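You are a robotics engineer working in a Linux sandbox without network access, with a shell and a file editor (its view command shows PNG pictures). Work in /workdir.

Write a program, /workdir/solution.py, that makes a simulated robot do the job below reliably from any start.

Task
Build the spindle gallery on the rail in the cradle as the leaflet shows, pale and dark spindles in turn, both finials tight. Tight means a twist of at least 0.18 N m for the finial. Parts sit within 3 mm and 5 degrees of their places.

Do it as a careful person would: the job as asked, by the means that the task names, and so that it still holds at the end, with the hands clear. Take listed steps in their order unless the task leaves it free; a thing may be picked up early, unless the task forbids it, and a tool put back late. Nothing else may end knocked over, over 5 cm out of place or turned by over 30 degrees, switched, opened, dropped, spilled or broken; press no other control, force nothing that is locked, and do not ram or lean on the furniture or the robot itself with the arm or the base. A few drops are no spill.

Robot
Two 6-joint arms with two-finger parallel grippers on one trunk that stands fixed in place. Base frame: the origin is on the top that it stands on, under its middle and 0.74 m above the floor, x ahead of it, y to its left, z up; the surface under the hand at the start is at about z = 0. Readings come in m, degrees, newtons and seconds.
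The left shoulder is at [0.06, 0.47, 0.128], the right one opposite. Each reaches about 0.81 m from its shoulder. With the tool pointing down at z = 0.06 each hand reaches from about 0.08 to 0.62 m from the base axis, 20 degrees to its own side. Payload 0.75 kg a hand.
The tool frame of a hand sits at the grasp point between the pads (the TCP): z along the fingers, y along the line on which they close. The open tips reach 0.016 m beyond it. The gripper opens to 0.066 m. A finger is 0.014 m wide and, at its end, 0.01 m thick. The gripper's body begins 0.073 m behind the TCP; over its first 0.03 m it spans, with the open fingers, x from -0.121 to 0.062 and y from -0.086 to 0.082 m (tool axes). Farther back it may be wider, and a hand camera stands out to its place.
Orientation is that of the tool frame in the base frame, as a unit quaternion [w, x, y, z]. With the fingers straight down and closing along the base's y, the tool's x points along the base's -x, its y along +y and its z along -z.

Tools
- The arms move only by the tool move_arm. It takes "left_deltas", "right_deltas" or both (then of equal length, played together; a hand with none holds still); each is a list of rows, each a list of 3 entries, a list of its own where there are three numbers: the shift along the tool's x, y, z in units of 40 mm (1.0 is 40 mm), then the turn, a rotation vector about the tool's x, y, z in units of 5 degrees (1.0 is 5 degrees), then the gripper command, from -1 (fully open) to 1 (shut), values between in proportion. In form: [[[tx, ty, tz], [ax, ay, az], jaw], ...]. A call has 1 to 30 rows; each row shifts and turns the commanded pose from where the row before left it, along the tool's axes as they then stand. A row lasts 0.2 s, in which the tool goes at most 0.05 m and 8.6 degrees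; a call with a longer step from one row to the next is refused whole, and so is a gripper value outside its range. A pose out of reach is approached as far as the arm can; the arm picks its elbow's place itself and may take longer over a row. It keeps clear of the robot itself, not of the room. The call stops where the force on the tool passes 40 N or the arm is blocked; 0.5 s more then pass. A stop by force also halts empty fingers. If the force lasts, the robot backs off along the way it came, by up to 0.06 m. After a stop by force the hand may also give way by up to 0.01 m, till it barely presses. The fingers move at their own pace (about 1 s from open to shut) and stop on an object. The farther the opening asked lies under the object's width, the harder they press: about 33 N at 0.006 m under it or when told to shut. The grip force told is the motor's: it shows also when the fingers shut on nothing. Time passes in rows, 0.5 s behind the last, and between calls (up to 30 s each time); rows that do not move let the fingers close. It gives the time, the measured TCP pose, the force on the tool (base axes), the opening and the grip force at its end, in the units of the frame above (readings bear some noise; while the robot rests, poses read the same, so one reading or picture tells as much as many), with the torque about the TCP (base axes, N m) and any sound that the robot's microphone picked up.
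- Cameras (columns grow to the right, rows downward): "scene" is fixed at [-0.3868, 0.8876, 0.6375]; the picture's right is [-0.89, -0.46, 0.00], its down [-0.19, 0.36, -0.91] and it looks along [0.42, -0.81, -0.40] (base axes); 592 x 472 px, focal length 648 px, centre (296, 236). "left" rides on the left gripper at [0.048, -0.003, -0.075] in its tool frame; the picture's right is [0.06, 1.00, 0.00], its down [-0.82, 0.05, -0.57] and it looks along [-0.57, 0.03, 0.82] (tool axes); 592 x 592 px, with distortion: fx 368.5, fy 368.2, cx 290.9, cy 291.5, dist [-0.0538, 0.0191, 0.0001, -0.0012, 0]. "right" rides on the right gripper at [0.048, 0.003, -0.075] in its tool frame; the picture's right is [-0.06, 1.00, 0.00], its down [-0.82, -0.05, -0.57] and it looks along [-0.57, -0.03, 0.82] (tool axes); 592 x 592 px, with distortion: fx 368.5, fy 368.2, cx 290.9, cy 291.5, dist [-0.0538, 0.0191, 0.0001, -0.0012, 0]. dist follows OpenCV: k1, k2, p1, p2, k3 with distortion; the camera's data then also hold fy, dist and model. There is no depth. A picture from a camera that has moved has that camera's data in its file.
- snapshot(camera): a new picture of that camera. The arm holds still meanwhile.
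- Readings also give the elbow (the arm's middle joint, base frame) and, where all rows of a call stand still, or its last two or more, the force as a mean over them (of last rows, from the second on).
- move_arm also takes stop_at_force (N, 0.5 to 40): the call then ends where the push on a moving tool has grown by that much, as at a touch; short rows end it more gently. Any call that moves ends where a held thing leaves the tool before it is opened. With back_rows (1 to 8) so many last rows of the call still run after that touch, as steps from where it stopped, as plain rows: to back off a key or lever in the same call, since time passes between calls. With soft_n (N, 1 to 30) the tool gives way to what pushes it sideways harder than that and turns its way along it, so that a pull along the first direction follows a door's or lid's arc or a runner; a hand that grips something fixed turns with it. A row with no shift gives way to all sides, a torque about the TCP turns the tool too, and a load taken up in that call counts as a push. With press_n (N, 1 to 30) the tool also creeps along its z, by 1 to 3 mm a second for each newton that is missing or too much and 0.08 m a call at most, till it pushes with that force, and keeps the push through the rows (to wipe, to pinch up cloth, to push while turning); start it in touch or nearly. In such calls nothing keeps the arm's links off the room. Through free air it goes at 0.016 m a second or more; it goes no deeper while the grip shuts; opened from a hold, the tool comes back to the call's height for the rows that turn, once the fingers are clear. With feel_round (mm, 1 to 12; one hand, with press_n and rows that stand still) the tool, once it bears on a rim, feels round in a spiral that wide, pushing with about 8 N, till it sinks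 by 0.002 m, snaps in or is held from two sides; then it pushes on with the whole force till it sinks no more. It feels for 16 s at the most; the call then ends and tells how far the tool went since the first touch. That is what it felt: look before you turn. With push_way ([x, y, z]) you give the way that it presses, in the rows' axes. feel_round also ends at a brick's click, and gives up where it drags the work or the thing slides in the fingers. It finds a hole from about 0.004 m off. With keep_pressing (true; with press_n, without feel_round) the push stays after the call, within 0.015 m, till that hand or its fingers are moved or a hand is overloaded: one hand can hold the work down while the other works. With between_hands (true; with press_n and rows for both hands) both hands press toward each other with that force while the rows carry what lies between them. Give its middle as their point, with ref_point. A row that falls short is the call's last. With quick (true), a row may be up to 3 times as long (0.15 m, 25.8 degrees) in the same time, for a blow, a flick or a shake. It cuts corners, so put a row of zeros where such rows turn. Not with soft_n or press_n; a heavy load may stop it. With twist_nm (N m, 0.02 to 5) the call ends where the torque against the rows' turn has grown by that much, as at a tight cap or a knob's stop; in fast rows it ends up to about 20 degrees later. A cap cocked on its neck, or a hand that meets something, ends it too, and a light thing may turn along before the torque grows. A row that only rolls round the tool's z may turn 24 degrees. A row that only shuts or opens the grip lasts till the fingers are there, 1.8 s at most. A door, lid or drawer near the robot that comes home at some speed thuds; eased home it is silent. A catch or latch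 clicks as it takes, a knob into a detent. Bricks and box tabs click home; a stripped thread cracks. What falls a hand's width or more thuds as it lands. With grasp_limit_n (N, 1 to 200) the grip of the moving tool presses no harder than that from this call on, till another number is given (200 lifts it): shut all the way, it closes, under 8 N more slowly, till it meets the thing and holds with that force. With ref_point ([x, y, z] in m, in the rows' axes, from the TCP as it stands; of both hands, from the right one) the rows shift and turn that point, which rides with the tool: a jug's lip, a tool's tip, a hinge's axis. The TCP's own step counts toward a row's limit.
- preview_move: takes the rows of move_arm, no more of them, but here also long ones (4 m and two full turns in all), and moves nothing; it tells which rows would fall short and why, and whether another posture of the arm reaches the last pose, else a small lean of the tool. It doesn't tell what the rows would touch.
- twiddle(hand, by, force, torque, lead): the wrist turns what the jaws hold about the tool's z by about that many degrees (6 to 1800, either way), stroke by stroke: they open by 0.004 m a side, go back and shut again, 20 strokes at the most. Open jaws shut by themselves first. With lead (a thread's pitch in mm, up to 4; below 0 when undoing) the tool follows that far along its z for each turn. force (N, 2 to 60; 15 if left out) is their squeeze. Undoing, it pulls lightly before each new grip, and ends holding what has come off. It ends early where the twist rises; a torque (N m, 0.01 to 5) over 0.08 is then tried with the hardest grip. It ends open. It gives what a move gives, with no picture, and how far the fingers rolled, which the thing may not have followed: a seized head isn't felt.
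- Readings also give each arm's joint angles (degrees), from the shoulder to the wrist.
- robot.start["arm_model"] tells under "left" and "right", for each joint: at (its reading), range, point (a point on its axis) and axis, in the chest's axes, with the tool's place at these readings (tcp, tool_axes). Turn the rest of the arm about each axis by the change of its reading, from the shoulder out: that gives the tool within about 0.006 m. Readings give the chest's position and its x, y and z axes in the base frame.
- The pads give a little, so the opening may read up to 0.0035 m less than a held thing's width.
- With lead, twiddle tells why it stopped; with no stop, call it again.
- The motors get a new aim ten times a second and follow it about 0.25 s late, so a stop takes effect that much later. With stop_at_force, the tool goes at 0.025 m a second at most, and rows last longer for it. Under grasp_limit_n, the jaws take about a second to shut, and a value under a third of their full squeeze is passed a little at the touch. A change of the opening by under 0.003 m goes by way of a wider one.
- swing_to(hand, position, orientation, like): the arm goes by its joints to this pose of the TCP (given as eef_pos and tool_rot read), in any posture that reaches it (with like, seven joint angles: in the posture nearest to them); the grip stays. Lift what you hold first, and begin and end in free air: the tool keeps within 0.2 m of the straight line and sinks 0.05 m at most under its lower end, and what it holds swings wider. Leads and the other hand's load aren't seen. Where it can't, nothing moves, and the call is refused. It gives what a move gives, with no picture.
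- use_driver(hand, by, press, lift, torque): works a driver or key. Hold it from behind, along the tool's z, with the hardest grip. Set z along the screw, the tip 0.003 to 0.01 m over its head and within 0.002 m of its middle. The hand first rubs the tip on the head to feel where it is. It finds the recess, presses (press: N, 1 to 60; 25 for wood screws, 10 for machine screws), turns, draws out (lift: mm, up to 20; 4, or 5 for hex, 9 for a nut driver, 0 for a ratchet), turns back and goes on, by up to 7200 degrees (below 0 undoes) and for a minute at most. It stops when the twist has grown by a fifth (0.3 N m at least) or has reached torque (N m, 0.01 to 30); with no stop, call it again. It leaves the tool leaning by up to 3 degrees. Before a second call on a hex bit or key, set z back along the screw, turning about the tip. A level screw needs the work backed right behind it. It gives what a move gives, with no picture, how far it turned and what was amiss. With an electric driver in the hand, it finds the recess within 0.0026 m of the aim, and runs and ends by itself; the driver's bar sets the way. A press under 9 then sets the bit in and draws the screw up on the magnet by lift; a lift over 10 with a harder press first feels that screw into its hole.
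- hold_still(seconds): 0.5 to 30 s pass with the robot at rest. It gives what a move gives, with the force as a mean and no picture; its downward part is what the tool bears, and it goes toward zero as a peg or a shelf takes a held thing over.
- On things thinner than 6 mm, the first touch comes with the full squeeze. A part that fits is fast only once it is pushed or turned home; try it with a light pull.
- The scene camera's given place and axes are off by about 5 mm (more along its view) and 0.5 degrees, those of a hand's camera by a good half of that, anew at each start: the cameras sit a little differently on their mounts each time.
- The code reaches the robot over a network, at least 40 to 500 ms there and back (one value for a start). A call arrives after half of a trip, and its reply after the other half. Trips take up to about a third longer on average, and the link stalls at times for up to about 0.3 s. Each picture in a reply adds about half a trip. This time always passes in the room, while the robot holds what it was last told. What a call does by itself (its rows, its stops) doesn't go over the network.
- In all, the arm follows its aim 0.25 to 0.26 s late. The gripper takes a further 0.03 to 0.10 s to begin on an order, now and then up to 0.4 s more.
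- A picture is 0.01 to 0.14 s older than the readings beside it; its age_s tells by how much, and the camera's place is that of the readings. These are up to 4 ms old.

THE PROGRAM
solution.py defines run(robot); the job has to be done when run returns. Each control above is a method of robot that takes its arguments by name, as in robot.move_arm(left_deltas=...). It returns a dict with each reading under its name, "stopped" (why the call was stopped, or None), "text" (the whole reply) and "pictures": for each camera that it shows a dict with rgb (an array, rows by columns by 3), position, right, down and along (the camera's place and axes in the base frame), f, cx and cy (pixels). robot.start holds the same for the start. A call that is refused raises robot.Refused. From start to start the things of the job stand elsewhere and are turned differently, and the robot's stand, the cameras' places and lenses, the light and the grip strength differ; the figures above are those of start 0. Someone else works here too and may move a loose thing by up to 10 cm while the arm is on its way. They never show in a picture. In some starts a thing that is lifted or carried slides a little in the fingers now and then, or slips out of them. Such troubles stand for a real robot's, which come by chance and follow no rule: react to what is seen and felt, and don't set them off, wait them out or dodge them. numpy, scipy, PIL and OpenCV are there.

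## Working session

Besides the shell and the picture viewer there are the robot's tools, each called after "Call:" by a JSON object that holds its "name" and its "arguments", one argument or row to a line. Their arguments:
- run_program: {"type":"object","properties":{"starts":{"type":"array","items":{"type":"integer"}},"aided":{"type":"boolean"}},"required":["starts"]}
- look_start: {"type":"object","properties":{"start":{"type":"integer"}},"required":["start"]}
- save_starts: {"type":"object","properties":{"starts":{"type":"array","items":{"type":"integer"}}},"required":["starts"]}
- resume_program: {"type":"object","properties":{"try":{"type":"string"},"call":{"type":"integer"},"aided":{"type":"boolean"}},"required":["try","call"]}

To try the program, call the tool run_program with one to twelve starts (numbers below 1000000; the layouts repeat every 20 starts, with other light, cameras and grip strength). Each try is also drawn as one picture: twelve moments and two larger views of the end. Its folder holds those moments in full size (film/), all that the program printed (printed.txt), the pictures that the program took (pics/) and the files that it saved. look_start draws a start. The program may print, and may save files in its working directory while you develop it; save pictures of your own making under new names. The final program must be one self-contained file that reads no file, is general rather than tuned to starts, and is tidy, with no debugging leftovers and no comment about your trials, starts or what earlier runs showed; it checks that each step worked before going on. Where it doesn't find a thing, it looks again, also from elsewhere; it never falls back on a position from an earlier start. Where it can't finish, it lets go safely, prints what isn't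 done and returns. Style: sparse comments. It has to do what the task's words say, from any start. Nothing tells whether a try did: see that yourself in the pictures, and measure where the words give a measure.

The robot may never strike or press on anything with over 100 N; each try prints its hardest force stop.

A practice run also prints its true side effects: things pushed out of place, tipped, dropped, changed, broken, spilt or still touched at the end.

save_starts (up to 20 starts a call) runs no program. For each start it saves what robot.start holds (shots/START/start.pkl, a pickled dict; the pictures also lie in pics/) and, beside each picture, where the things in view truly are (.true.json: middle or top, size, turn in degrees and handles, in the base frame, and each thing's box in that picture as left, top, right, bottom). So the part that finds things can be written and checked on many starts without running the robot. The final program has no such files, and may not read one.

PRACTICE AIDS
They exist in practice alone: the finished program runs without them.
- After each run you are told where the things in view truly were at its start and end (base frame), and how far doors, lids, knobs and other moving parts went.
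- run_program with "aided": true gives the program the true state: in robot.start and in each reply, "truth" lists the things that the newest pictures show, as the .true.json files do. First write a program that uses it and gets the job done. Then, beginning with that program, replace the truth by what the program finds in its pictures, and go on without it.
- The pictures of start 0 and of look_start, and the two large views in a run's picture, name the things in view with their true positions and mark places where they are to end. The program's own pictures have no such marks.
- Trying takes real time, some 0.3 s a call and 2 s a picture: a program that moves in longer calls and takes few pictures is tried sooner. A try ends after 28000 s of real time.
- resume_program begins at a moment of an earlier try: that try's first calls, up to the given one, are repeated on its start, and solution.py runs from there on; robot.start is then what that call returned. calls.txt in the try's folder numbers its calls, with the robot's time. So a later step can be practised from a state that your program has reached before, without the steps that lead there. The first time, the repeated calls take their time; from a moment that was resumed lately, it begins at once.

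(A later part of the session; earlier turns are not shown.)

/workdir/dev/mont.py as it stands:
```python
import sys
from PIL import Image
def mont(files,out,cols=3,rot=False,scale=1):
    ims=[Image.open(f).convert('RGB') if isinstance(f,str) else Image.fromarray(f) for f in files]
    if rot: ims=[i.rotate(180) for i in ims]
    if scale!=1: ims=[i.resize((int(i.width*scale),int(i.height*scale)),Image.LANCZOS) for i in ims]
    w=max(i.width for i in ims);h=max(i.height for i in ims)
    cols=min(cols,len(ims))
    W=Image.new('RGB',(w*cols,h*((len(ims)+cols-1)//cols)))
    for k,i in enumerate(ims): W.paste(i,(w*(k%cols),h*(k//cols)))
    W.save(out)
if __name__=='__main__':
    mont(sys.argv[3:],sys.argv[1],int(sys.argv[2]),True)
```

Call:
{"name": "run_program", "arguments": {
  "starts": [0]
}}

```text
start 0: the program ran to its end; ended at 146 s after 142 calls; force stops 0; side effects: none; picture: runs/004_start0/film.png
truly, at the start (base frame, m): top rail middle [0.324, -0.176, 0.008], turned -102.0 degrees; pale spindle middle [0.158, 0.212, 0.047], turned -65.0 degrees; dark spindle middle [0.188, 0.147, 0.047], turned -65.0 degrees; pale spindle middle [0.173, 0.18, 0.047], turned -65.0 degrees; dark spindle middle [0.203, 0.114, 0.047], turned -65.0 degrees; pale spindle middle [0.239, 0.17, 0.047], turned -65.0 degrees; dark spindle middle [0.209, 0.236, 0.047], turned -65.0 degrees; pale spindle middle [0.224, 0.203, 0.047], turned -65.0 degrees; corner post middle [0.218, -0.329, 0.054], turned -125.0 degrees; corner post middle [0.177, -0.386, 0.054], turned -125.0 degrees; finial middle [0.057, -0.258, 0.018], turned 67.0 degrees; finial middle [0.124, -0.104, 0.018], turned -138.0 degrees; spindle rack middle [0.206, 0.175, 0.01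], turned -65.0 degrees; leaflet middle [0.512, -0.12, 0.133], turned -90.0 degrees; bottom rail middle [0.24, -0.088, 0.018], turned -90.0 degrees; post rack middle [0.197, -0.357, 0.01], turned -125.0 degrees
truly, at the end (base frame, m): top rail middle [0.324, -0.176, 0.008], turned -102.0 degrees; pale spindle middle [0.158, 0.212, 0.047], turned -65.0 degrees; dark spindle middle [0.188, 0.147, 0.047], turned -65.0 degrees; pale spindle middle [0.173, 0.18, 0.047], turned -65.0 degrees; dark spindle middle [0.203, 0.114, 0.047], turned -65.0 degrees; pale spindle middle [0.239, 0.17, 0.047], turned -65.0 degrees; dark spindle middle [0.209, 0.236, 0.047], turned -65.0 degrees; pale spindle middle [0.224, 0.203, 0.047], turned -65.0 degrees; corner post middle [0.218, -0.329, 0.054], turned -125.0 degrees; corner post middle [0.177, -0.386, 0.054], turned -125.0 degrees; finial middle [0.057, -0.258, 0.018], turned 67.0 degrees; finial middle [0.124, -0.104, 0.018], turned -138.0 degrees; spindle rack middle [0.206, 0.175, 0.01], turned -65.0 degrees; post rack middle [0.197, -0.357, 0.01], turned -125.0 degrees; bottom rail middle [0.24, -0.088, 0.018], turned -90.0 degrees; leaflet middle [0.512, -0.12, 0.133], turned -90.0 degrees
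.0 None 103.2
right go [ 0.23 -0.02  0.1 ] err [ 0.3 -4.2 -7.8] dq [ 0.23 -0.23 -1.16 -0.04  0.52  0.12] F [-2.6, -6.9, -2.1] [0.08, -0.01, -0.01] w 0.0662 0.1 None 105.4
right go [ 0.23 -0.12  0.12] err [ -1.1   0.5 -15.4] dq [-0.23 -2.27  0.01  0.12  0.16 -0.61] F [1.8, 5.2, 0.2] [-0.09, 0.09, 0.0] w 0.0662 0.1 None 107.9
right go [ 0.24 -0.13  0.12] err [ -0.7  -0.3 -14.2] dq [-0.07 -1.99 -0.17  0.01  0.24 -0.08] F [3.6, 6.2, 0.6] [-0.13, 0.09, -0.05] w 0.0662 0.1 None 110.3
right go [ 0.24 -0.2   0.07] err [ -1.6   0.9 -10.4] dq [-0.29 -2.24  0.51 -0.06 -0.26 -0.26] F [2.8, 5.1, -0.8] [-0.04, 0.07, -0.04] w 0.0662 0.1 None 112.2
right go [ 0.23 -0.15  0.15] err [  0.4  -3.9 -10.4] dq [ 0.45 -0.77 -1.1  -0.19  0.55  0.79] F [-1.3, -3.0, -1.9] [0.09, -0.11, -0.01] w 0.0662 0.1 None 114.7
right go [ 0.23 -0.08  0.15] err [ 1.1 -4.3 -7.5] dq [ 0.47 -0.08 -1.35 -0.21  0.73  0.85] F [-2.2, -5.8, -2.7] [0.11, -0.09, 0.04] w 0.0662 0.0 None 118.4
right go [ 0.24 -0.06  0.15] err [ 0.  -2.9 -6.3] dq [ 0.15 -0.35 -0.7  -0.01  0.07  0.24] F [-3.1, -6.4, -1.9] [0.11, -0.03, 0.02] w 0.0662 0.0 None 120.9
right go [ 0.2  -0.09  0.2 ] err [  2.7   1.4 -15.2] dq [ 0.29 -1.99 -0.21 -0.01  0.24 -0.39] F [2.9, 6.7, 1.0] [0.14, -0.09, 0.02] w 0.0662 0.0 None 124.6
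right go [ 0.25 -0.3   0.25] err [ 2.8  4.  -8.5] dq [-0.16 -1.46 -0.37 -0.11  0.85 -0.28] F [3.6, 3.0, 1.9] [0.07, -0.09, 0.01] w 0.0662 0.1 None 127.5
left go [0.2  0.   0.18] err [-0.6  5.1  3.1] dq [-0.01  1.57 -1.96 -0.23  0.82 -0.02] F [-1.7, 7.3, -3.1] [-0.11, -0.01, -0.04] w 0.0662 0.1 None 130.2
left go [0.22 0.   0.14] err [-1.5 -0.4  8.2] dq [ 0.28  0.7   0.41 -0.25 -0.42  0.41] F [1.0, -1.1, 3.2] [0.14, 0.05, 0.06] w 0.0662 0.1 None 131.9
left go [0.22 0.   0.14] err [-0.8 -0.3  6.6] dq [ 0.22  0.67  0.16 -0.3  -0.11  0.57] F [0.5, 1.0, 1.9] [0.12, 0.04, 0.02] w 0.0662 0.0 None 134.3
left go [0.24 0.   0.14] err [-1.5  0.9  3.7] dq [ 0.2   0.51 -0.15 -0.2  -0.2   0.62] F [-2.5, 7.9, -1.3] [-0.14, -0.07, 0.0] w 0.0662 0.1 None 136.8
left go [0.18 0.17 0.2 ] err [ 0.2 -4.1 -4.7] dq [ 0.44 -0.98  0.16 -0.34  0.58  0.14] F [2.0, -5.3, 1.3] [-0.13, -0.02, -0.01] w 0.0662 0.1 None 140.5
left go [0.18 0.17 0.14] err [ 0.2 -3.1  6.5] dq [ 0.38  0.46  0.77 -0.36 -0.24  0.37] F [-0.2, -0.5, 1.8] [0.13, 0.06, 0.04] w 0.0662 0.1 None 142.1
left go [0.2  0.19 0.14] err [-0.9 -1.8 -2.1] dq [ 0.44 -0.52  0.15 -0.25  0.09  0.94] F [1.5, -5.7, 0.5] [-0.1, -0.03, -0.02] w 0.0662 0.1 None 145.2
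real 140.42674899101257
```

```bash
cd /workdir/runs/; ls; cut -c1-200 $(ls -d 0* | tail -1)/printed.txt | grep -v '^left_\|^right_\|^chest' | sed 's/  */ /g' | cut -c1-170
```

```text
002_start1
003_start0
004_start0
left go [0.25 0.25 0.25] err [ 2. -4.1 -0.9] dq [ 0.11 -0.91 0.72 0.17 0.04 0. ] F [2.7, -3.4, 1.9] [-0.16, -0.15, 0.06] w 0.0662 0.1 None 2.0
right go [ 0.22 -0.1 0.2 ] err [-0.4 -2.8 0.3] dq [-0.19 0.37 -0.45 0.6 -0.17 -0.11] F [-2.1, -5.1, -2.5] [0.04, 0.06, 0.02] w 0.0662 0.1 None 5.2
right hand would fall short: row 2 (row 2: the arm is stretched; short by 0.249 m and 0.0 degrees; no clear posture reaches the last pose from here) dict_keys(['stopped',
right swing [ 0.22 -0.1 0.2 ] err [-1.1 -1.1 -3.2] dq [-0.29 -0.23 -0.31 0.42 -0.15 -0.2 ] F [-1.4, -3.3, -0.2] [-0.09, 0.01, -0.01] w 0.0662 0.1 None 6.6
clock: 6.6
right go [ 0.22 -0.1 0.2 ] err [-1. -1. -3.3] dq [-0.23 -0.28 -0.25 0.32 -0.2 -0.13] F [-2.3, -2.6, 0.2] [-0.08, 0.02, -0.01] w 0.0662 0.0 None 7.6
right go [ 0.21 -0.1 0.15] err [ 1.7 -1.4 1.6] dq [ 0.24 -0.02 0.34 0.13 -0.64 0.32] F [0.8, 1.0, 2.8] [-0.11, 0.02, 0.03] w 0.0662 0.2 None 8.8
right go [ 0.2055 -0.0982 0.15 ] err [ 2.2 -1.7 -0.7] dq [ 0.48 -0.18 0.1 -0.19 -0.37 0.28] F [0.2, 0.1, 2.9] [-0.14, 0.0, -0.01] w 0.0662 0.1 None 10.4
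right go [ 0.2009 -0.0964 0.15 ] err [ 1.2 -1.1 -1.4] dq [ 0.24 -0.28 0.11 -0.05 -0.34 -0.01] F [0.3, 0.4, 2.9] [-0.11, 0.09, -0.03] w 0.0662 0.1 None 11.4
right go [ 0.1963 -0.0948 0.15 ] err [ 1.5 -1.2 -3.2] dq [ 0.25 -0.24 -0.3 0.02 0.18 0.21] F [1.3, 2.5, 2.2] [-0.1, 0.04, 0.01] w 0.0662 0.0 None 12.4
right go [ 0.2009 -0.0964 0.15 ] err [-1.3 -0.2 -3.6] dq [-0.16 -0.2 -0.43 -0.02 0.38 0.17] F [0.7, 1.4, 1.7] [-0.1, 0.06, 0.01] w 0.0662 0.2 None 14.0
right go [ 0.2055 -0.0982 0.15 ] err [-0.7 -0.3 -3.8] dq [ 0.02 -0.35 -0.27 -0.2 0.17 0.28] F [-1.9, -1.3, 0.2] [0.12, -0.05, 0.03] w 0.0662 0.1 None 15.0
right go [ 0.21 -0.1 0.15] err [-2.3 -0.1 -3.7] dq [-0.28 -0.31 -0.3 -0.04 0.1 0.07] F [-2.0, -2.7, 0.1] [0.17, -0.01, -0.02] w 0.0662 0.2 None 16.0
right go [ 0.2145 -0.1019 0.15 ] err [-1. -0.7 -3.8] dq [-0.07 -0.29 -0.35 -0.04 0.13 0.06] F [-0.5, -1.0, 0.4] [-0.08, 0.01, 0.0] w 0.0662 0.1 None 17.6
right go [ 0.219 -0.1038 0.15 ] err [-0.8 -0.6 -4.1] dq [-0.05 -0.34 -0.34 -0.03 0.17 0.21] F [-0.8, -0.1, 1.9] [-0.09, 0.03, -0.01] w 0.0662 0.1 None 18.6
right go [ 0.2235 -0.1057 0.15 ] err [-1.2 -0.8 -4.2] dq [-0.09 -0.29 -0.43 -0.03 0.21 0.18] F [-1.3, -2.3, 0.7] [-0.02, 0.0, 0.04] w 0.0662 0.0 None 19.6
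right go [ 0.219 -0.1038 0.15 ] err [ 1.1 -1.6 -4.2] dq [ 0.26 -0.31 -0.4 -0.03 0.2 0.06] F [-0.3, -1.2, 1.2] [-0.03, 0.03, -0.01] w 0.0662 0.1 None 21.1
right go [ 0.2145 -0.1019 0.15 ] err [ 2.2 -1.9 -4.1] dq [ 0.42 -0.33 -0.35 -0.04 0.17 0.21] F [0.2, -0.9, -0.5] [-0.07, 0.02, -0.03] w 0.0662 0.0 None 22.1
right go [ 0.21 -0.1 0.15] err [ 2.3 -1.8 -4.2] dq [ 0.42 -0.36 -0.33 -0.04 0.18 0.2 ] F [0.4, 0.0, 1.6] [-0.09, 0.04, 0.03] w 0.0662 0.1 None 23.1
right go [ 0.2101 -0.0998 0.1451] err [ 1.5 -2.2 -2. ] dq [ 0.34 -0.09 -0.28 -0.03 -0.06 0.12] F [-0.6, -2.2, 1.1] [-0.02, 0.04, -0.01] w 0.0662 0.1 None 24.6
right go [ 0.2102 -0.0996 0.1402] err [ 0.8 -1.9 -1.5] dq [ 0.22 0.13 -0.49 -0.01 0.27 -0.01] F [0.3, -0.9, 1.0] [-0.03, -0.02, -0.01] w 0.0662 0.1 None 25.6
right go [ 0.2102 -0.0995 0.1354] err [ 0. -1.4 -1.7] dq [ 0.11 0.06 -0.41 -0.08 0.2 -0.1 ] F [-0.6, -2.3, 1.3] [-0.01, -0.04, 0.02] w 0.0662 0.0 None 26.7
right go [ 0.2102 -0.0996 0.1402] err [-0.4 -2.5 -7.3] dq [ 0.12 -0.85 -0.3 -0.07 -0.32 0.02] F [0.3, -0.7, -0.7] [-0.06, -0.02, 0.01] w 0.0662 0.0 None 28.4
right go [ 0.2101 -0.0998 0.1451] err [ -0.3 -2. -12.1] dq [ 0.13 -1.53 -0.31 -0.12 -0.23 -0.07] F [0.7, 1.3, -0.7] [-0.13, 0.01, 0.04] w 0.0662 0.0 None 29.4
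right go [ 0.21 -0.1 0.15] err [ -0.6 -1.6 -16.5] dq [ 0.01 -2.18 -0.27 -0.01 -0.27 -0.21] F [1.7, 2.4, -1.2] [0.09, 0.02, 0.02] w 0.0662 0.1 None 30.4
right go [ 0.2099 -0.1003 0.1549] err [ -0.3 -1.3 -15.1] dq [ 0.05 -1.97 -0.28 -0.04 -0.2 -0.17] F [1.4, 2.1, -1.5] [0.08, 0.0, 0.0] w 0.0662 0.1 None 31.9
right go [ 0.2098 -0.1006 0.1597] err [ -0.4 -1.2 -15.7] dq [-0.02 -2.01 -0.35 0.07 -0.13 -0.26] F [1.6, 2.8, -0.8] [-0.13, 0.08, 0.01] w 0.0662 0.0 None 32.9
right go [ 0.2096 -0.101 0.1646] err [ -0.4 -0.9 -15.3] dq [-0.02 -1.98 -0.3 0.02 -0.18 -0.25] F [0.9, 3.4, -0.6] [-0.04, 0.04, 0.02] w 0.0662 0.0 None 33.9
right go [ 0.2098 -0.1006 0.1597] err [ -0.2 -0.9 -10.1] dq [-0.02 -1.27 -0.26 0.09 -0.09 -0.15] F [1.1, 2.2, 0.8] [0.01, 0.04, 0.01] w 0.0662 0.1 None 35.4
right go [ 0.2099 -0.1003 0.1549] err [-0.4 -1.5 -5.3] dq [-0.01 -0.51 -0.34 0.09 -0.07 -0.15] F [-1.0, -0.4, -0.3] [0.14, -0.06, 0.0] w 0.0662 0.1 None 36.5
right go [ 0.21 -0.1 0.15] err [-0.6 -1.8 -2.1] dq [ 0.04 -0.07 -0.32 -0.04 -0.12 -0.07] F [-1.4, -2.7, -0.2] [0.15, -0.09, -0.02] w 0.0662 0.1 None 37.5
right go [ 0.2088 -0.103 0.1464] err [-0.1 -1.2 -1.7] dq [ 0.02 -0.12 -0.19 0.07 -0.08 -0.11] F [0.3, 0.8, 1.7] [-0.1, 0.05, -0.01] w 0.0662 0.0 None 39.0
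right go [ 0.2075 -0.1061 0.1429] err [-0. -1.3 -2.5] dq [ 0.01 -0.15 -0.3 0.11 0.04 -0.24] F [1.2, 2.4, 1.4] [-0.09, 0.02, 0.0] w 0.0662 0.1 None 40.0
right go [ 0.2063 -0.1092 0.1394] err [ 0. -0.5 -1.8] dq [ 0.02 -0.08 -0.27 0.03 0.23 -0.22] F [0.4, 1.2, 2.7] [-0.04, 0.0, 0.01] w 0.0662 0.1 None 41.0
right go [ 0.2075 -0.1061 0.1429] err [-0.9 -3.2 -4.7] dq [ 0.07 -0.23 -0.64 -0.03 -0.09 -0.04] F [-3.0, -5.7, -3.3] [0.11, -0.07, -0.01] w 0.0662 0.1 None 42.5
right go [ 0.2088 -0.103 0.1464] err [-1.3 -3.8 -5.3] dq [-0.02 -0.22 -0.76 0.11 -0.12 -0.16] F [-2.6, -4.9, -1.8] [0.04, -0.07, 0.01] w 0.0662 0.0 None 43.5
right go [ 0.21 -0.1 0.15] err [-0.7 -3.1 -4.6] dq [ 0.09 -0.34 -0.44 -0.04 -0.34 -0.01] F [-1.4, -4.5, -1.6] [0.01, -0.05, 0.03] w 0.0662 0.1 None 44.5
right go [ 0.2112 -0.097 0.1536] err [-1.1 -3.6 -5.5] dq [ 0.07 -0.31 -0.65 -0.04 -0.25 -0.04] F [-1.4, -3.7, -2.2] [-0.05, -0.03, -0.01] w 0.0662 0.1 None 46.1
right go [ 0.2124 -0.0941 0.1572] err [-1. -3.9 -6.2] dq [ 0.05 -0.3 -0.79 0.06 -0.16 -0.08] F [-1.4, -4.2, -1.3] [-0.01, 0.02, -0.04] w 0.0662 0.0 None 47.3
right go [ 0.2136 -0.0912 0.1609] err [-1.3 -4.1 -7.4] dq [ 0.02 -0.33 -0.97 0.06 -0.04 -0.11] F [-1.2, -5.2, -2.4] [-0.15, 0.05, 0.02] w 0.0662 0.1 None 48.4
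right go [ 0.2124 -0.0941 0.1572] err [ 0. -0.8 -3.3] dq [ 0.03 -0.32 -0.2 0.02 -0. -0.08] F [-0.4, -0.7, 1.0] [-0.03, 0.07, 0.02] w 0.0662 0.1 None 49.9
right go [ 0.2112 -0.097 0.1536] err [ 0.2 0. -3. ] dq [-0.02 -0.33 -0.14 0.09 0.17 -0.15] F [1.3, 2.4, 1.3] [-0.02, 0.04, 0.0] w 0.0662 0.2 None 50.9
right go [ 0.21 -0.1 0.15] err [ 0.2 0.2 -3.1] dq [ 0. -0.41 -0.05 0.02 0.1 -0.12] F [1.2, 1.5, 2.6] [-0.02, -0.01, -0.01] w 0.0662 0.1 None 51.9
right go [ 0.2068 -0.0987 0.15 ] err [ 1.2 -0.7 -3.5] dq [-0. -0.35 -0.22 0.39 0.2 -0.09] F [0.4, 1.4, 1.2] [-0.06, -0.04, -0.02] w 0.0662 0.1 None 53.4
right go [ 0.2037 -0.0974 0.1501] err [ 1.2 -0.7 -3.7] dq [ 0.01 -0.37 -0.21 0.39 0.19 0.14] F [-0.9, -2.3, 0.2] [0.09, -0.12, -0.02] w 0.0662 0.0 None 54.4
right go [ 0.2006 -0.0961 0.1503] err [ 1.2 -0.7 -4. ] dq [ 0.05 -0.5 -0.09 0.32 0.02 0.07] F [-0.5, -0.1, 1.5] [0.11, -0.1, -0.02] w 0.0662 0.0 None 55.6
right go [ 0.2037 -0.0974 0.1501] err [-0.7 -0.4 -5. ] dq [-0.03 -0.39 -0.45 -0.1 0.39 -0.12] F [-0.8, 1.4, 0.7] [0.06, -0.01, -0.02] w 0.0662 0.1 None 57.2
right go [ 0.2068 -0.0987 0.15 ] err [-0.8 -0.8 -5. ] dq [-0.02 -0.46 -0.36 -0.11 0.13 0. ] F [-1.2, -2.4, -1.4] [0.14, -0.02, -0.03] w 0.0662 0.1 None 58.2
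right go [ 0.21 -0.1 0.15] err [-1.3 -1.5 -5. ] dq [-0.03 -0.46 -0.36 -0.13 -0.1 -0. ] F [-1.7, -3.6, -1.3] [0.03, 0.04, 0.01] w 0.0662 0.0 None 59.3
right go [ 0.2132 -0.1013 0.15 ] err [-1.3 -0.7 -4.9] dq [ 0.01 -0.53 -0.24 -0.28 -0.05 0.07] F [-0.7, 1.2, 2.0] [-0.05, 0.06, -0.01] w 0.0662 0.1 None 60.7
right go [ 0.2163 -0.1025 0.1501] err [-1.7 -1. -5.2] dq [ 0.03 -0.41 -0.45 -0.42 0.13 0.02] F [-1.2, -2.6, 0.1] [0.02, 0.07, -0.02] w 0.0662 0.1 None 61.7
right go [ 0.2195 -0.1038 0.1503] err [ 0.3 -1.6 -5.2] dq [ 0.08 -0.45 -0.41 0.11 0.11 0.07] F [-0.3, -1.4, -0.3] [0.0, 0.02, -0.03] w 0.0662 0.0 None 62.9
right go [ 0.2163 -0.1025 0.1501] err [ 0.9 -1.8 -5.1] dq [ 0.09 -0.52 -0.3 0.25 -0.02 0.04] F [-1.1, -2.0, -0.7] [0.13, -0.08, 0.01] w 0.0662 0.1 None 64.4
right go [ 0.2132 -0.1013 0.15 ] err [ 0.5 -1.5 -5.1] dq [ 0.11 -0.51 -0.31 0.1 0.02 0.32] F [-0.3, -0.3, 1.4] [-0.17, 0.0, -0.01] w 0.0662 0.0 None 65.4
right go [ 0.21 -0.1 0.15] err [ 1. -1.9 -5.2] dq [ 0.06 -0.51 -0.32 0.35 -0.01 -0.02] F [-0.2, -1.0, 0.3] [-0.04, -0.01, 0.02] w 0.0662 0.1 None 66.5
right go [ 0.2087 -0.1032 0.15 ] err [ 0.8 -0.5 -5.3] dq [ 0.07 -0.56 -0.29 0.14 0.29 0.03] F [0.2, -0.9, 0.0] [0.13, -0.04, 0.0] w 0.0662 0.1 None 68.0
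right go [ 0.2074 -0.1065 0.1501] err [-0.3 -1.1 -5. ] dq [ 0.06 -0.56 -0.24 -0.07 -0.07 0.07] F [-1.5, -4.1, -2.3] [0.1, -0.1, 0.01] w 0.0662 0.0 None 69.1
right go [ 0.2061 -0.1097 0.1503] err [ 0.4 0.3 -5.3] dq [ 0.1 -0.55 -0.29 -0.11 0.46 0.12] F [0.3, 0.1, -0.6] [0.11, -0.04, 0.01] w 0.0662 0.0 None 70.2
right go [ 0.2074 -0.1065 0.1501] err [-0.5 -2. -5.3] dq [ 0.09 -0.58 -0.29 -0.09 -0.26 0.11] F [-0.3, -0.5, 0.4] [-0.13, 0.01, 0.0] w 0.0662 0.2 None 71.6
right go [ 0.2087 -0.1032 0.15 ] err [-0.7 -2.7 -5.2] dq [ 0.07 -0.6 -0.23 -0.03 -0.53 0.07] F [-0.4, -2.6, -0.5] [-0.1, 0.06, 0.01] w 0.0662 0.0 None 72.8
right go [ 0.21 -0.1 0.15] err [-0.5 -2.5 -5.4] dq [ 0.07 -0.56 -0.3 0.01 -0.37 0.06] F [0.1, 0.1, 0.8] [-0.16, -0.03, 0.05] w 0.0662 0.1 None 73.8
right go [ 0.2113 -0.0968 0.15 ] err [-0.5 -2. -5.5] dq [ 0.05 -0.66 -0.18 -0.02 -0.42 0.06] F [-0.1, 0.6, 0.8] [-0.14, 0.04, -0.01] w 0.0662 0.1 None 75.3
right go [ 0.2126 -0.0935 0.1501] err [-0.4 -2.8 -5.7] dq [ 0.04 -0.6 -0.28 0.11 -0.46 0.02] F [-0.3, -1.3, 0.4] [-0.14, 0.09, 0.02] w 0.0662 0.1 None 76.3
right go [ 0.2139 -0.0903 0.1503] err [-0.2 -2.1 -5.4] dq [ 0.09 -0.59 -0.22 -0.01 -0.34 0.09] F [-0.1, 0.0, 0.8] [-0.12, 0.02, 0.01] w 0.0662 0.0 None 77.4
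right go [ 0.2126 -0.0935 0.1501] err [ 0.2 -0.4 -5.6] dq [ 0.07 -0.61 -0.25 -0.05 0.2 0.08] F [-0.8, -1.9, 0.3] [0.13, -0.05, 0.01] w 0.0662 0.0 None 78.9
right go [ 0.2113 -0.0968 0.15 ] err [ 0.5 0.7 -5.9] dq [ 0.03 -0.65 -0.27 -0. 0.54 0.03] F [1.1, 1.7, -0.3] [0.13, -0.03, 0.04] w 0.0662 0.1 None 79.9
right go [ 0.21 -0.1 0.15] err [ 0.4 0.7 -6.4] dq [ 0.08 -0.61 -0.42 -0.13 0.73 0.11] F [1.0, 1.9, 0.8] [0.12, -0.07, 0.01] w 0.0662 0.0 None 80.9
right go [ 0.21 -0.1 0.15] err [ 0.2 -0.6 -6.3] dq [ 0.11 -0.6 -0.41 -0.11 0.35 0.34] F [0.8, 1.9, 1.8] [-0.03, 0.03, 0.0] w 0.0662 0.0 None 82.4
right go [ 0.21 -0.1 0.15] err [ 0.1 -0.7 -6.5] dq [ 0.11 -0.59 -0.47 -0.11 0.4 0.53] F [0.6, 1.9, 0.6] [-0.01, 0.0, 0.03] w 0.0662 0.1 None 83.4
right go [ 0.21 -0.1 0.15] err [ 0.1 -0.8 -6.6] dq [ 0.1 -0.64 -0.42 -0.08 0.29 0.36] F [-0.5, 0.1, 1.0] [0.04, 0.0, 0.03] w 0.0662 0.1 None 84.6
right go [ 0.21 -0.1 0.15] err [-0. -1. -6.8] dq [ 0.14 -0.64 -0.46 -0.18 0.29 0.12] F [-0.8, -0.7, -0.9] [0.13, -0.03, 0.0] w 0.0662 0.0 None 86.1
right go [ 0.21 -0.1 0.15] err [-0.2 -1.2 -6.7] dq [ 0.1 -0.66 -0.42 -0.13 0.16 -0.01] F [-1.1, -2.2, -0.4] [0.11, -0.07, 0.01] w 0.0662 0.0 None 87.1
right go [ 0.21 -0.1 0.15] err [-0.3 -1.4 -6.7] dq [ 0.02 -0.66 -0.42 0.02 0.1 -0.33] F [-1.7, -2.7, -1.8] [0.13, -0.08, 0.01] w 0.0662 0.0 None 88.1
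right go [ 0.21 -0.1 0.15] err [ 0.1 -1.5 -6.6] dq [ 0.03 -0.63 -0.43 0.14 0.13 -0.55] F [1.0, 0.4, 0.7] [-0.13, 0.07, 0.0] w 0.0662 0.0 None 89.6
right go [ 0.21 -0.1 0.15] err [-0. -1.7 -6.6] dq [ 0.05 -0.69 -0.36 0.09 -0.04 -0.25] F [-1.3, -2.9, -1.1] [0.13, -0.04, 0.0] w 0.0662 0.1 None 90.6
right go [ 0.21 -0.1 0.15] err [ 0.3 -1.8 -6.6] dq [ 0.02 -0.73 -0.3 0.25 -0.11 -0.63] F [0.8, 0.4, 0.3] [-0.09, 0.1, -0.04] w 0.0662 0.1 None 91.6
right go [ 0.21 -0.1 0.15] err [-0.5 -1.5 -6.6] dq [-0.03 -0.69 -0.36 0.09 -0.04 -0.1 ] F [0.7, 1.3, 1.3] [-0.07, 0.11, 0.02] w 0.0662 0.1 None 93.1
right go [ 0.21 -0.1 0.15] err [-0.1 -1.7 -6.7] dq [ 0.04 -0.69 -0.38 0.08 -0.02 -0.06] F [1.4, 1.1, 0.6] [-0.12, 0.13, -0.02] w 0.0662 0.0 None 94.1
right go [ 0.21 -0.1 0.15] err [-0.8 -1.4 -6.8] dq [ 0.01 -0.65 -0.44 -0.08 0.08 0.26] F [1.2, 1.5, 1.2] [-0.13, 0.07, 0.01] w 0.0662 0.0 None 95.3
real 89.96920347213745
right go [ 0.2 -0.09 0.2 ] err [ 0.9 -2.2 -12.6] dq [ 0.24 -0.92 -1.18 -0.02 0.5 0.12] F [0.4, -3.9, -2.7] [0.13, 0.01, 0.01] w 0.0662 0.0 None 97.1
right go [ 0.23 -0.17 0.08] err [ -2.1 1.4 -10.3] dq [-0.44 -2.15 0.58 0.04 -0.38 -0.57] F [3.6, 4.8, -0.5] [-0.1, 0.05, -0.02] w 0.0662 0.1 None 99.4
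right go [ 0.24 -0.21 0.05] err [-2. 2.3 -6.3] dq [-0.48 -1.62 0.63 -0.1 -0.32 -0.2 ] F [1.8, 6.0, 2.2] [0.11, 0.05, 0.02] w 0.0662 0.0 None 101.2
right go [ 0.24 -0.1 0.05] err [-0.4 -4.4 -5.8] dq [ 0.25 -0.24 -0.89 -0.06 0.47 0.17] F [-2.5, -4.7, -0.5] [0.06, 0.03, 0.01] w 0.0662 0.0 None 103.2
right go [ 0.23 -0.02 0.1 ] err [ 0.3 -4.2 -7.8] dq [ 0.23 -0.23 -1.16 -0.04 0.52 0.12] F [-2.6, -6.9, -2.1] [0.08, -0.01, -0.01] w 0.0662 0.1 None 105.4
right go [ 0.23 -0.12 0.12] err [ -1.1 0.5 -15.4] dq [-0.23 -2.27 0.01 0.12 0.16 -0.61] F [1.8, 5.2, 0.2] [-0.09, 0.09, 0.0] w 0.0662 0.1 None 107.9
right go [ 0.24 -0.13 0.12] err [ -0.7 -0.3 -14.2] dq [-0.07 -1.99 -0.17 0.01 0.24 -0.08] F [3.6, 6.2, 0.6] [-0.13, 0.09, -0.05] w 0.0662 0.1 None 110.3
right go [ 0.24 -0.2 0.07] err [ -1.6 0.9 -10.4] dq [-0.29 -2.24 0.51 -0.06 -0.26 -0.26] F [2.8, 5.1, -0.8] [-0.04, 0.07, -0.04] w 0.0662 0.1 None 112.2
right go [ 0.23 -0.15 0.15] err [ 0.4 -3.9 -10.4] dq [ 0.45 -0.77 -1.1 -0.19 0.55 0.79] F [-1.3, -3.0, -1.9] [0.09, -0.11, -0.01] w 0.0662 0.1 None 114.7
right go [ 0.23 -0.08 0.15] err [ 1.1 -4.3 -7.5] dq [ 0.47 -0.08 -1.35 -0.21 0.73 0.85] F [-2.2, -5.8, -2.7] [0.11, -0.09, 0.04] w 0.0662 0.0 None 118.4
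right go [ 0.24 -0.06 0.15] err [ 0. -2.9 -6.3] dq [ 0.15 -0.35 -0.7 -0.01 0.07 0.24] F [-3.1, -6.4, -1.9] [0.11, -0.03, 0.02] w 0.0662 0.0 None 120.9
right go [ 0.2 -0.09 0.2 ] err [ 2.7 1.4 -15.2] dq [ 0.29 -1.99 -0.21 -0.01 0.24 -0.39] F [2.9, 6.7, 1.0] [0.14, -0.09, 0.02] w 0.0662 0.0 None 124.6
right go [ 0.25 -0.3 0.25] err [ 2.8 4. -8.5] dq [-0.16 -1.46 -0.37 -0.11 0.85 -0.28] F [3.6, 3.0, 1.9] [0.07, -0.09, 0.01] w 0.0662 0.1 None 127.5
left go [0.2 0. 0.18] err [-0.6 5.1 3.1] dq [-0.01 1.57 -1.96 -0.23 0.82 -0.02] F [-1.7, 7.3, -3.1] [-0.11, -0.01, -0.04] w 0.0662 0.1 None 130.2
left go [0.22 0. 0.14] err [-1.5 -0.4 8.2] dq [ 0.28 0.7 0.41 -0.25 -0.42 0.41] F [1.0, -1.1, 3.2] [0.14, 0.05, 0.06] w 0.0662 0.1 None 131.9
left go [0.22 0. 0.14] err [-0.8 -0.3 6.6] dq [ 0.22 0.67 0.16 -0.3 -0.11 0.57] F [0.5, 1.0, 1.9] [0.12, 0.04, 0.02] w 0.0662 0.0 None 134.3
left go [0.24 0. 0.14] err [-1.5 0.9 3.7] dq [ 0.2 0.51 -0.15 -0.2 -0.2 0.62] F [-2.5, 7.9, -1.3] [-0.14, -0.07, 0.0] w 0.0662 0.1 None 136.8
left go [0.18 0.17 0.2 ] err [ 0.2 -4.1 -4.7] dq [ 0.44 -0.98 0.16 -0.34 0.58 0.14] F [2.0, -5.3, 1.3] [-0.13, -0.02, -0.01] w 0.0662 0.1 None 140.5
left go [0.18 0.17 0.14] err [ 0.2 -3.1 6.5] dq [ 0.38 0.46 0.77 -0.36 -0.24 0.37] F [-0.2, -0.5, 1.8] [0.13, 0.06, 0.04] w 0.0662 0.1 None 142.1
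left go [0.2 0.19 0.14] err [-0.9 -1.8 -2.1] dq [ 0.44 -0.52 0.15 -0.25 0.09 0.94] F [1.5, -5.7, 0.5] [-0.1, -0.03, -0.02] w 0.0662 0.1 None 145.2
real 140.42674899101257
```

```bash
cd /workdir; cat > dev/ld.py <<'E'
import pickle,sys,numpy as np
sys.path.insert(0,'/workdir/dev')
from mont import mont
def snaps(run):
    L=pickle.load(open(f'/workdir/runs/{run}/log.pkl','rb'))
    return [(side,d) for w,side,d in L if w=='snap']
E
python3 -c "
exec(open('dev/ld.py').read())
S=snaps('004_start0');print(len(S))
ims=[d['o']['pictures'][s]['rgb'] for s,d in S]
mont([ims[i] for i in (25,27,28,32,42,43)],'pics/m.png',3,True)
"
```

```text
44
```

View /workdir/pics/m.png

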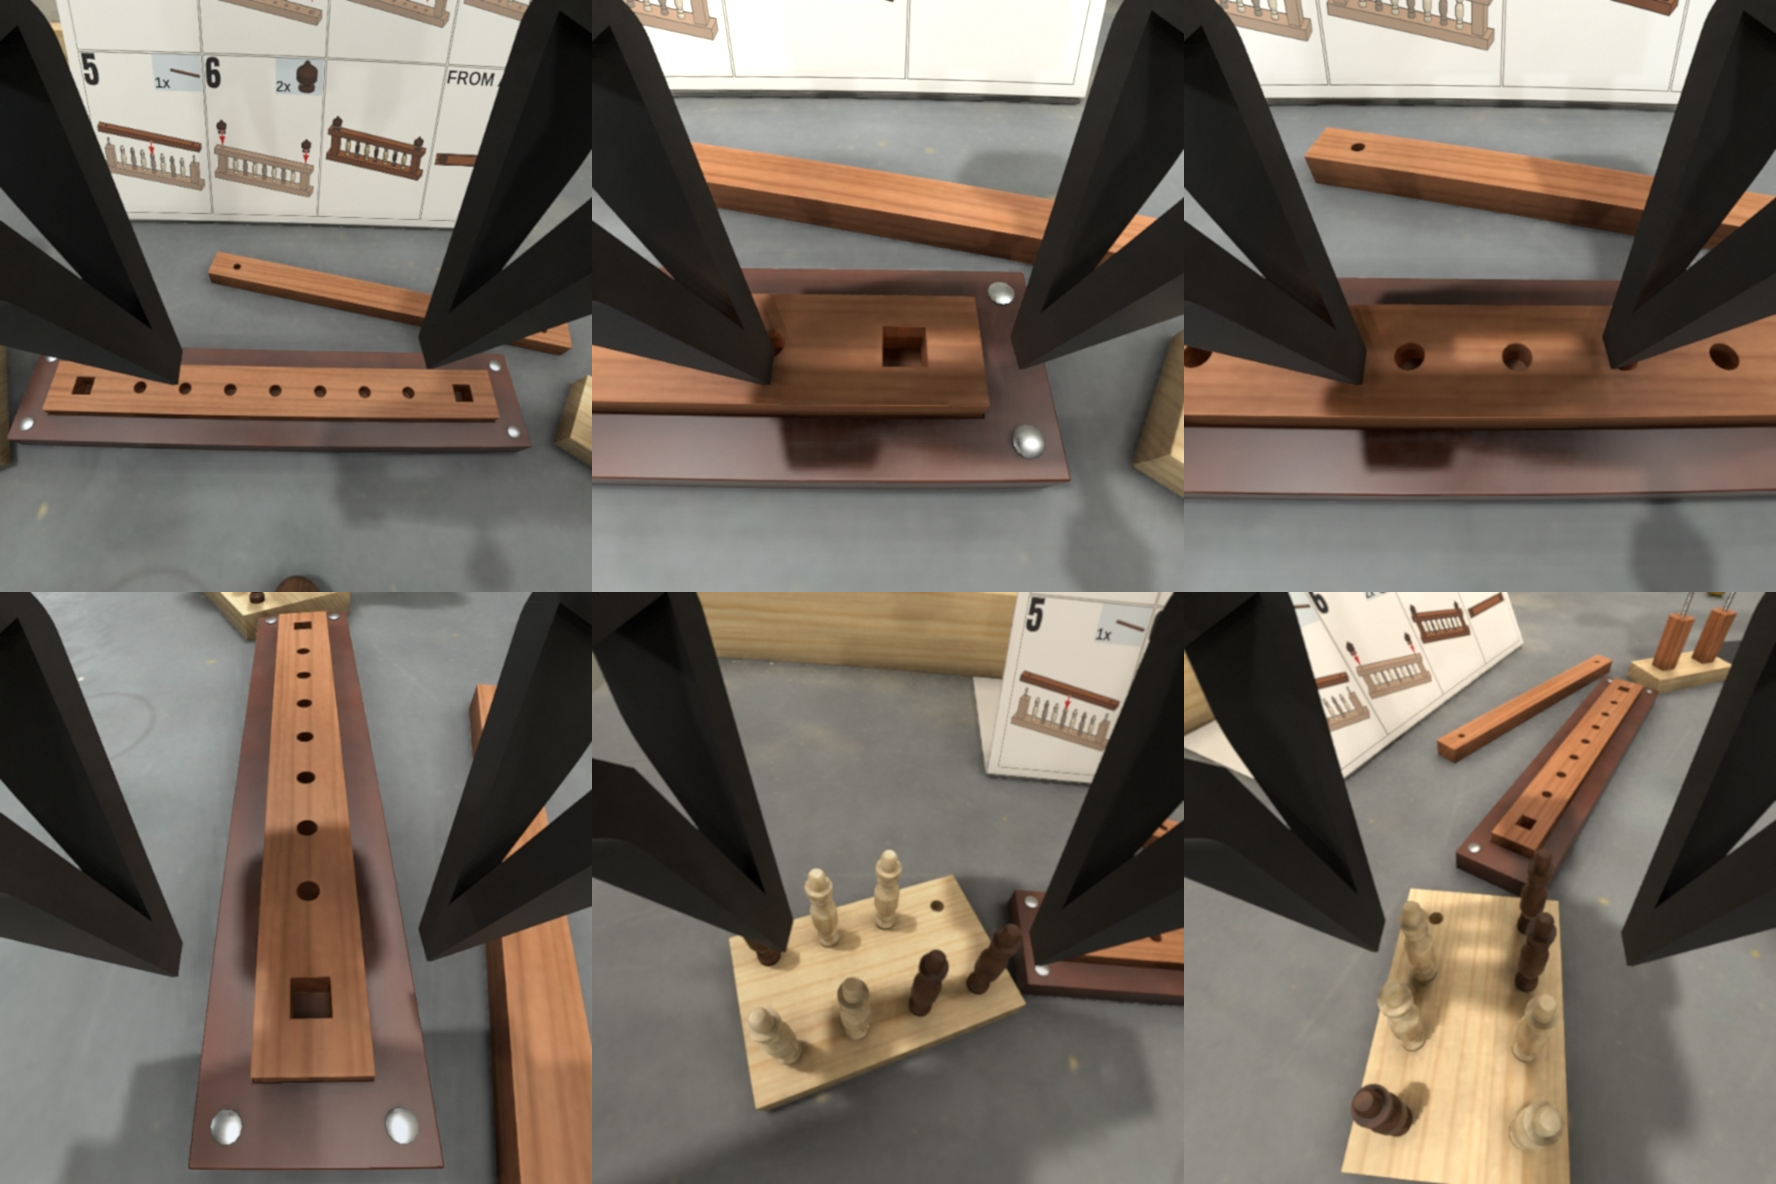

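```bash
cd /workdir; cat > dev/v0.py <<'E'
import cv2
from scipy.optimize import least_squares
def pose(R=None,t=(0,0,0)):
    T=np.eye(4)
    if R is not None: T[:3,:3]=R
    T[:3,3]=t; return T
def ap(T,P): return np.asarray(P)@T[:3,:3].T+T[:3,3]
def ex(v): return pose(Rot.from_rotvec(v[3:]).as_matrix(),v[:3])
inv=np.linalg.inv
class View:
    def __init__(s,pic):
        s.rgb=pic['rgb'];s.h,s.w=s.rgb.shape[:2]
        u,_,vt=np.linalg.svd(np.c_[pic['right'],pic['down'],pic['along']])
        s.T=pose(u@vt,pic['position'])
        s.f=np.array([pic['f'],pic.get('fy',pic['f'])]);s.c=np.array([pic['cx'],pic['cy']])
        s.d=np.array(pic.get('dist',np.zeros(5)),float)
        s.img=cv2.GaussianBlur(s.rgb.astype(np.float32),(0,0),0.6)
    def px(s,P):
        z=np.maximum(P[...,2],1e-3);x,y=P[...,0]/z,P[...,1]/z
        r=np.minimum(x*x+y*y,2.5);k1,k2,p1,p2,k3=s.d
        k=1+r*(k1+r*(k2+r*k3))
        return np.stack([x*k+2*p1*x*y+p2*(r+2*x*x),y*k+p1*(r+2*y*y)+2*p2*x*y],-1)*s.f+s.c
    def ray(s,uv):
        K=np.array([[s.f[0],0,s.c[0]],[0,s.f[1],s.c[1]],[0,0,1]])
        n=cv2.undistortPoints(np.asarray(uv,float).reshape(-1,1,2),K,s.d)[:,0]
        return np.c_[n,np.ones(len(n))]
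    def at(s,uv):
        uv=uv.astype(np.float32);sh=uv.shape[:-1];uv=uv.reshape(sh[0],-1,2)
        return cv2.remap(s.img,uv[...,0],uv[...,1],cv2.INTER_LINEAR,borderMode=cv2.BORDER_REPLICATE).reshape(*sh,3)
E
cat > dev/t.py <<'E'
for f in ('kin','ld','v0'): exec(open(f'dev/{f}.py').read())
S=snaps('004_start0')
for i in (25,27,32):
    s,d=S[i];v=View(d['o']['pictures'][s])
    print(d['o']['pictures'][s]['position'],d['last'][s+'_eef_pos'],d['o']['taken'])
# hand-picked points (in the half-turned pictures)
s,d=S[25];v=View(d['o']['pictures'][s])
pts=np.array([[60,365],[490,370],[497,417],[46,411]],float);pts=591-pts
obj=np.array([[.017,.15,.027],[.017,-.15,.027],[-.017,-.15,.027],[-.017,.15,.027]])+[.24,-.088,0]
n=v.ray(pts)
T0=inv(v.T)
r=least_squares(lambda x:(v.px(ap(ex(x)@T0,obj))-pts).ravel(),np.zeros(6));T=inv(ex(r.x)@T0)
print(r.fun.round(1),(T[:3,3]-v.T[:3,3])*1e3,Rot.from_matrix(T[:3,:3]@v.T[:3,:3].T).as_rotvec(degrees=True))
def on(p,z):
    d=v.ray(591-np.array(p,float))@T[:3,:3].T
    return ((T[:3,3]+d*((z-T[2,3])/d[:,2:]))-[.24,-.088,0])*1e3
print(on([[84,385],[140,386],[185,388],[230,389],[275,390],[320,391],[364,392],[408,392],[462,393]],.027).round(1))
print(on([[9,440],[530,446],[503,353],[27,424],[513,432],[495,366]],.018).round(1))
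E
python3 dev/t.py
```

```text
[ 0.1533 -0.0873  0.2642] [0.2009, -0.0922, 0.1874] 
[ 0.1908 -0.2044  0.1191] [0.238, -0.2077, 0.0437] 
[ 0.2365 -0.2457  0.1357] [0.2384, -0.1991, 0.0596] 
[-0.2  2.   1.8  1.6 -1.3 -1.7 -0.3 -1.8] [ 37.53241216 -17.55545843  11.97919959] [1.2416825  9.35243969 3.79931951]
[[ 2.000e+00  1.290e+02  2.700e+01]
 [ 2.200e+00  9.000e+01  2.700e+01]
 [ 1.400e+00  5.900e+01  2.700e+01]
 [ 1.300e+00  2.850e+01  2.700e+01]
 [ 1.100e+00 -1.900e+00  2.700e+01]
 [ 7.000e-01 -3.210e+01  2.700e+01]
 [ 3.000e-01 -6.170e+01  2.700e+01]
 [ 5.000e-01 -9.150e+01  2.700e+01]
 [-1.000e-01 -1.284e+02  2.700e+01]]
[[ -34.1  176.4   18. ]
 [ -33.6 -172.8   18. ]
 [  31.1 -168.4   18. ]
 [ -23.6  167.3   18. ]
 [ -24.6 -163.1   18. ]
 [  21.2 -160.3   18. ]]
```

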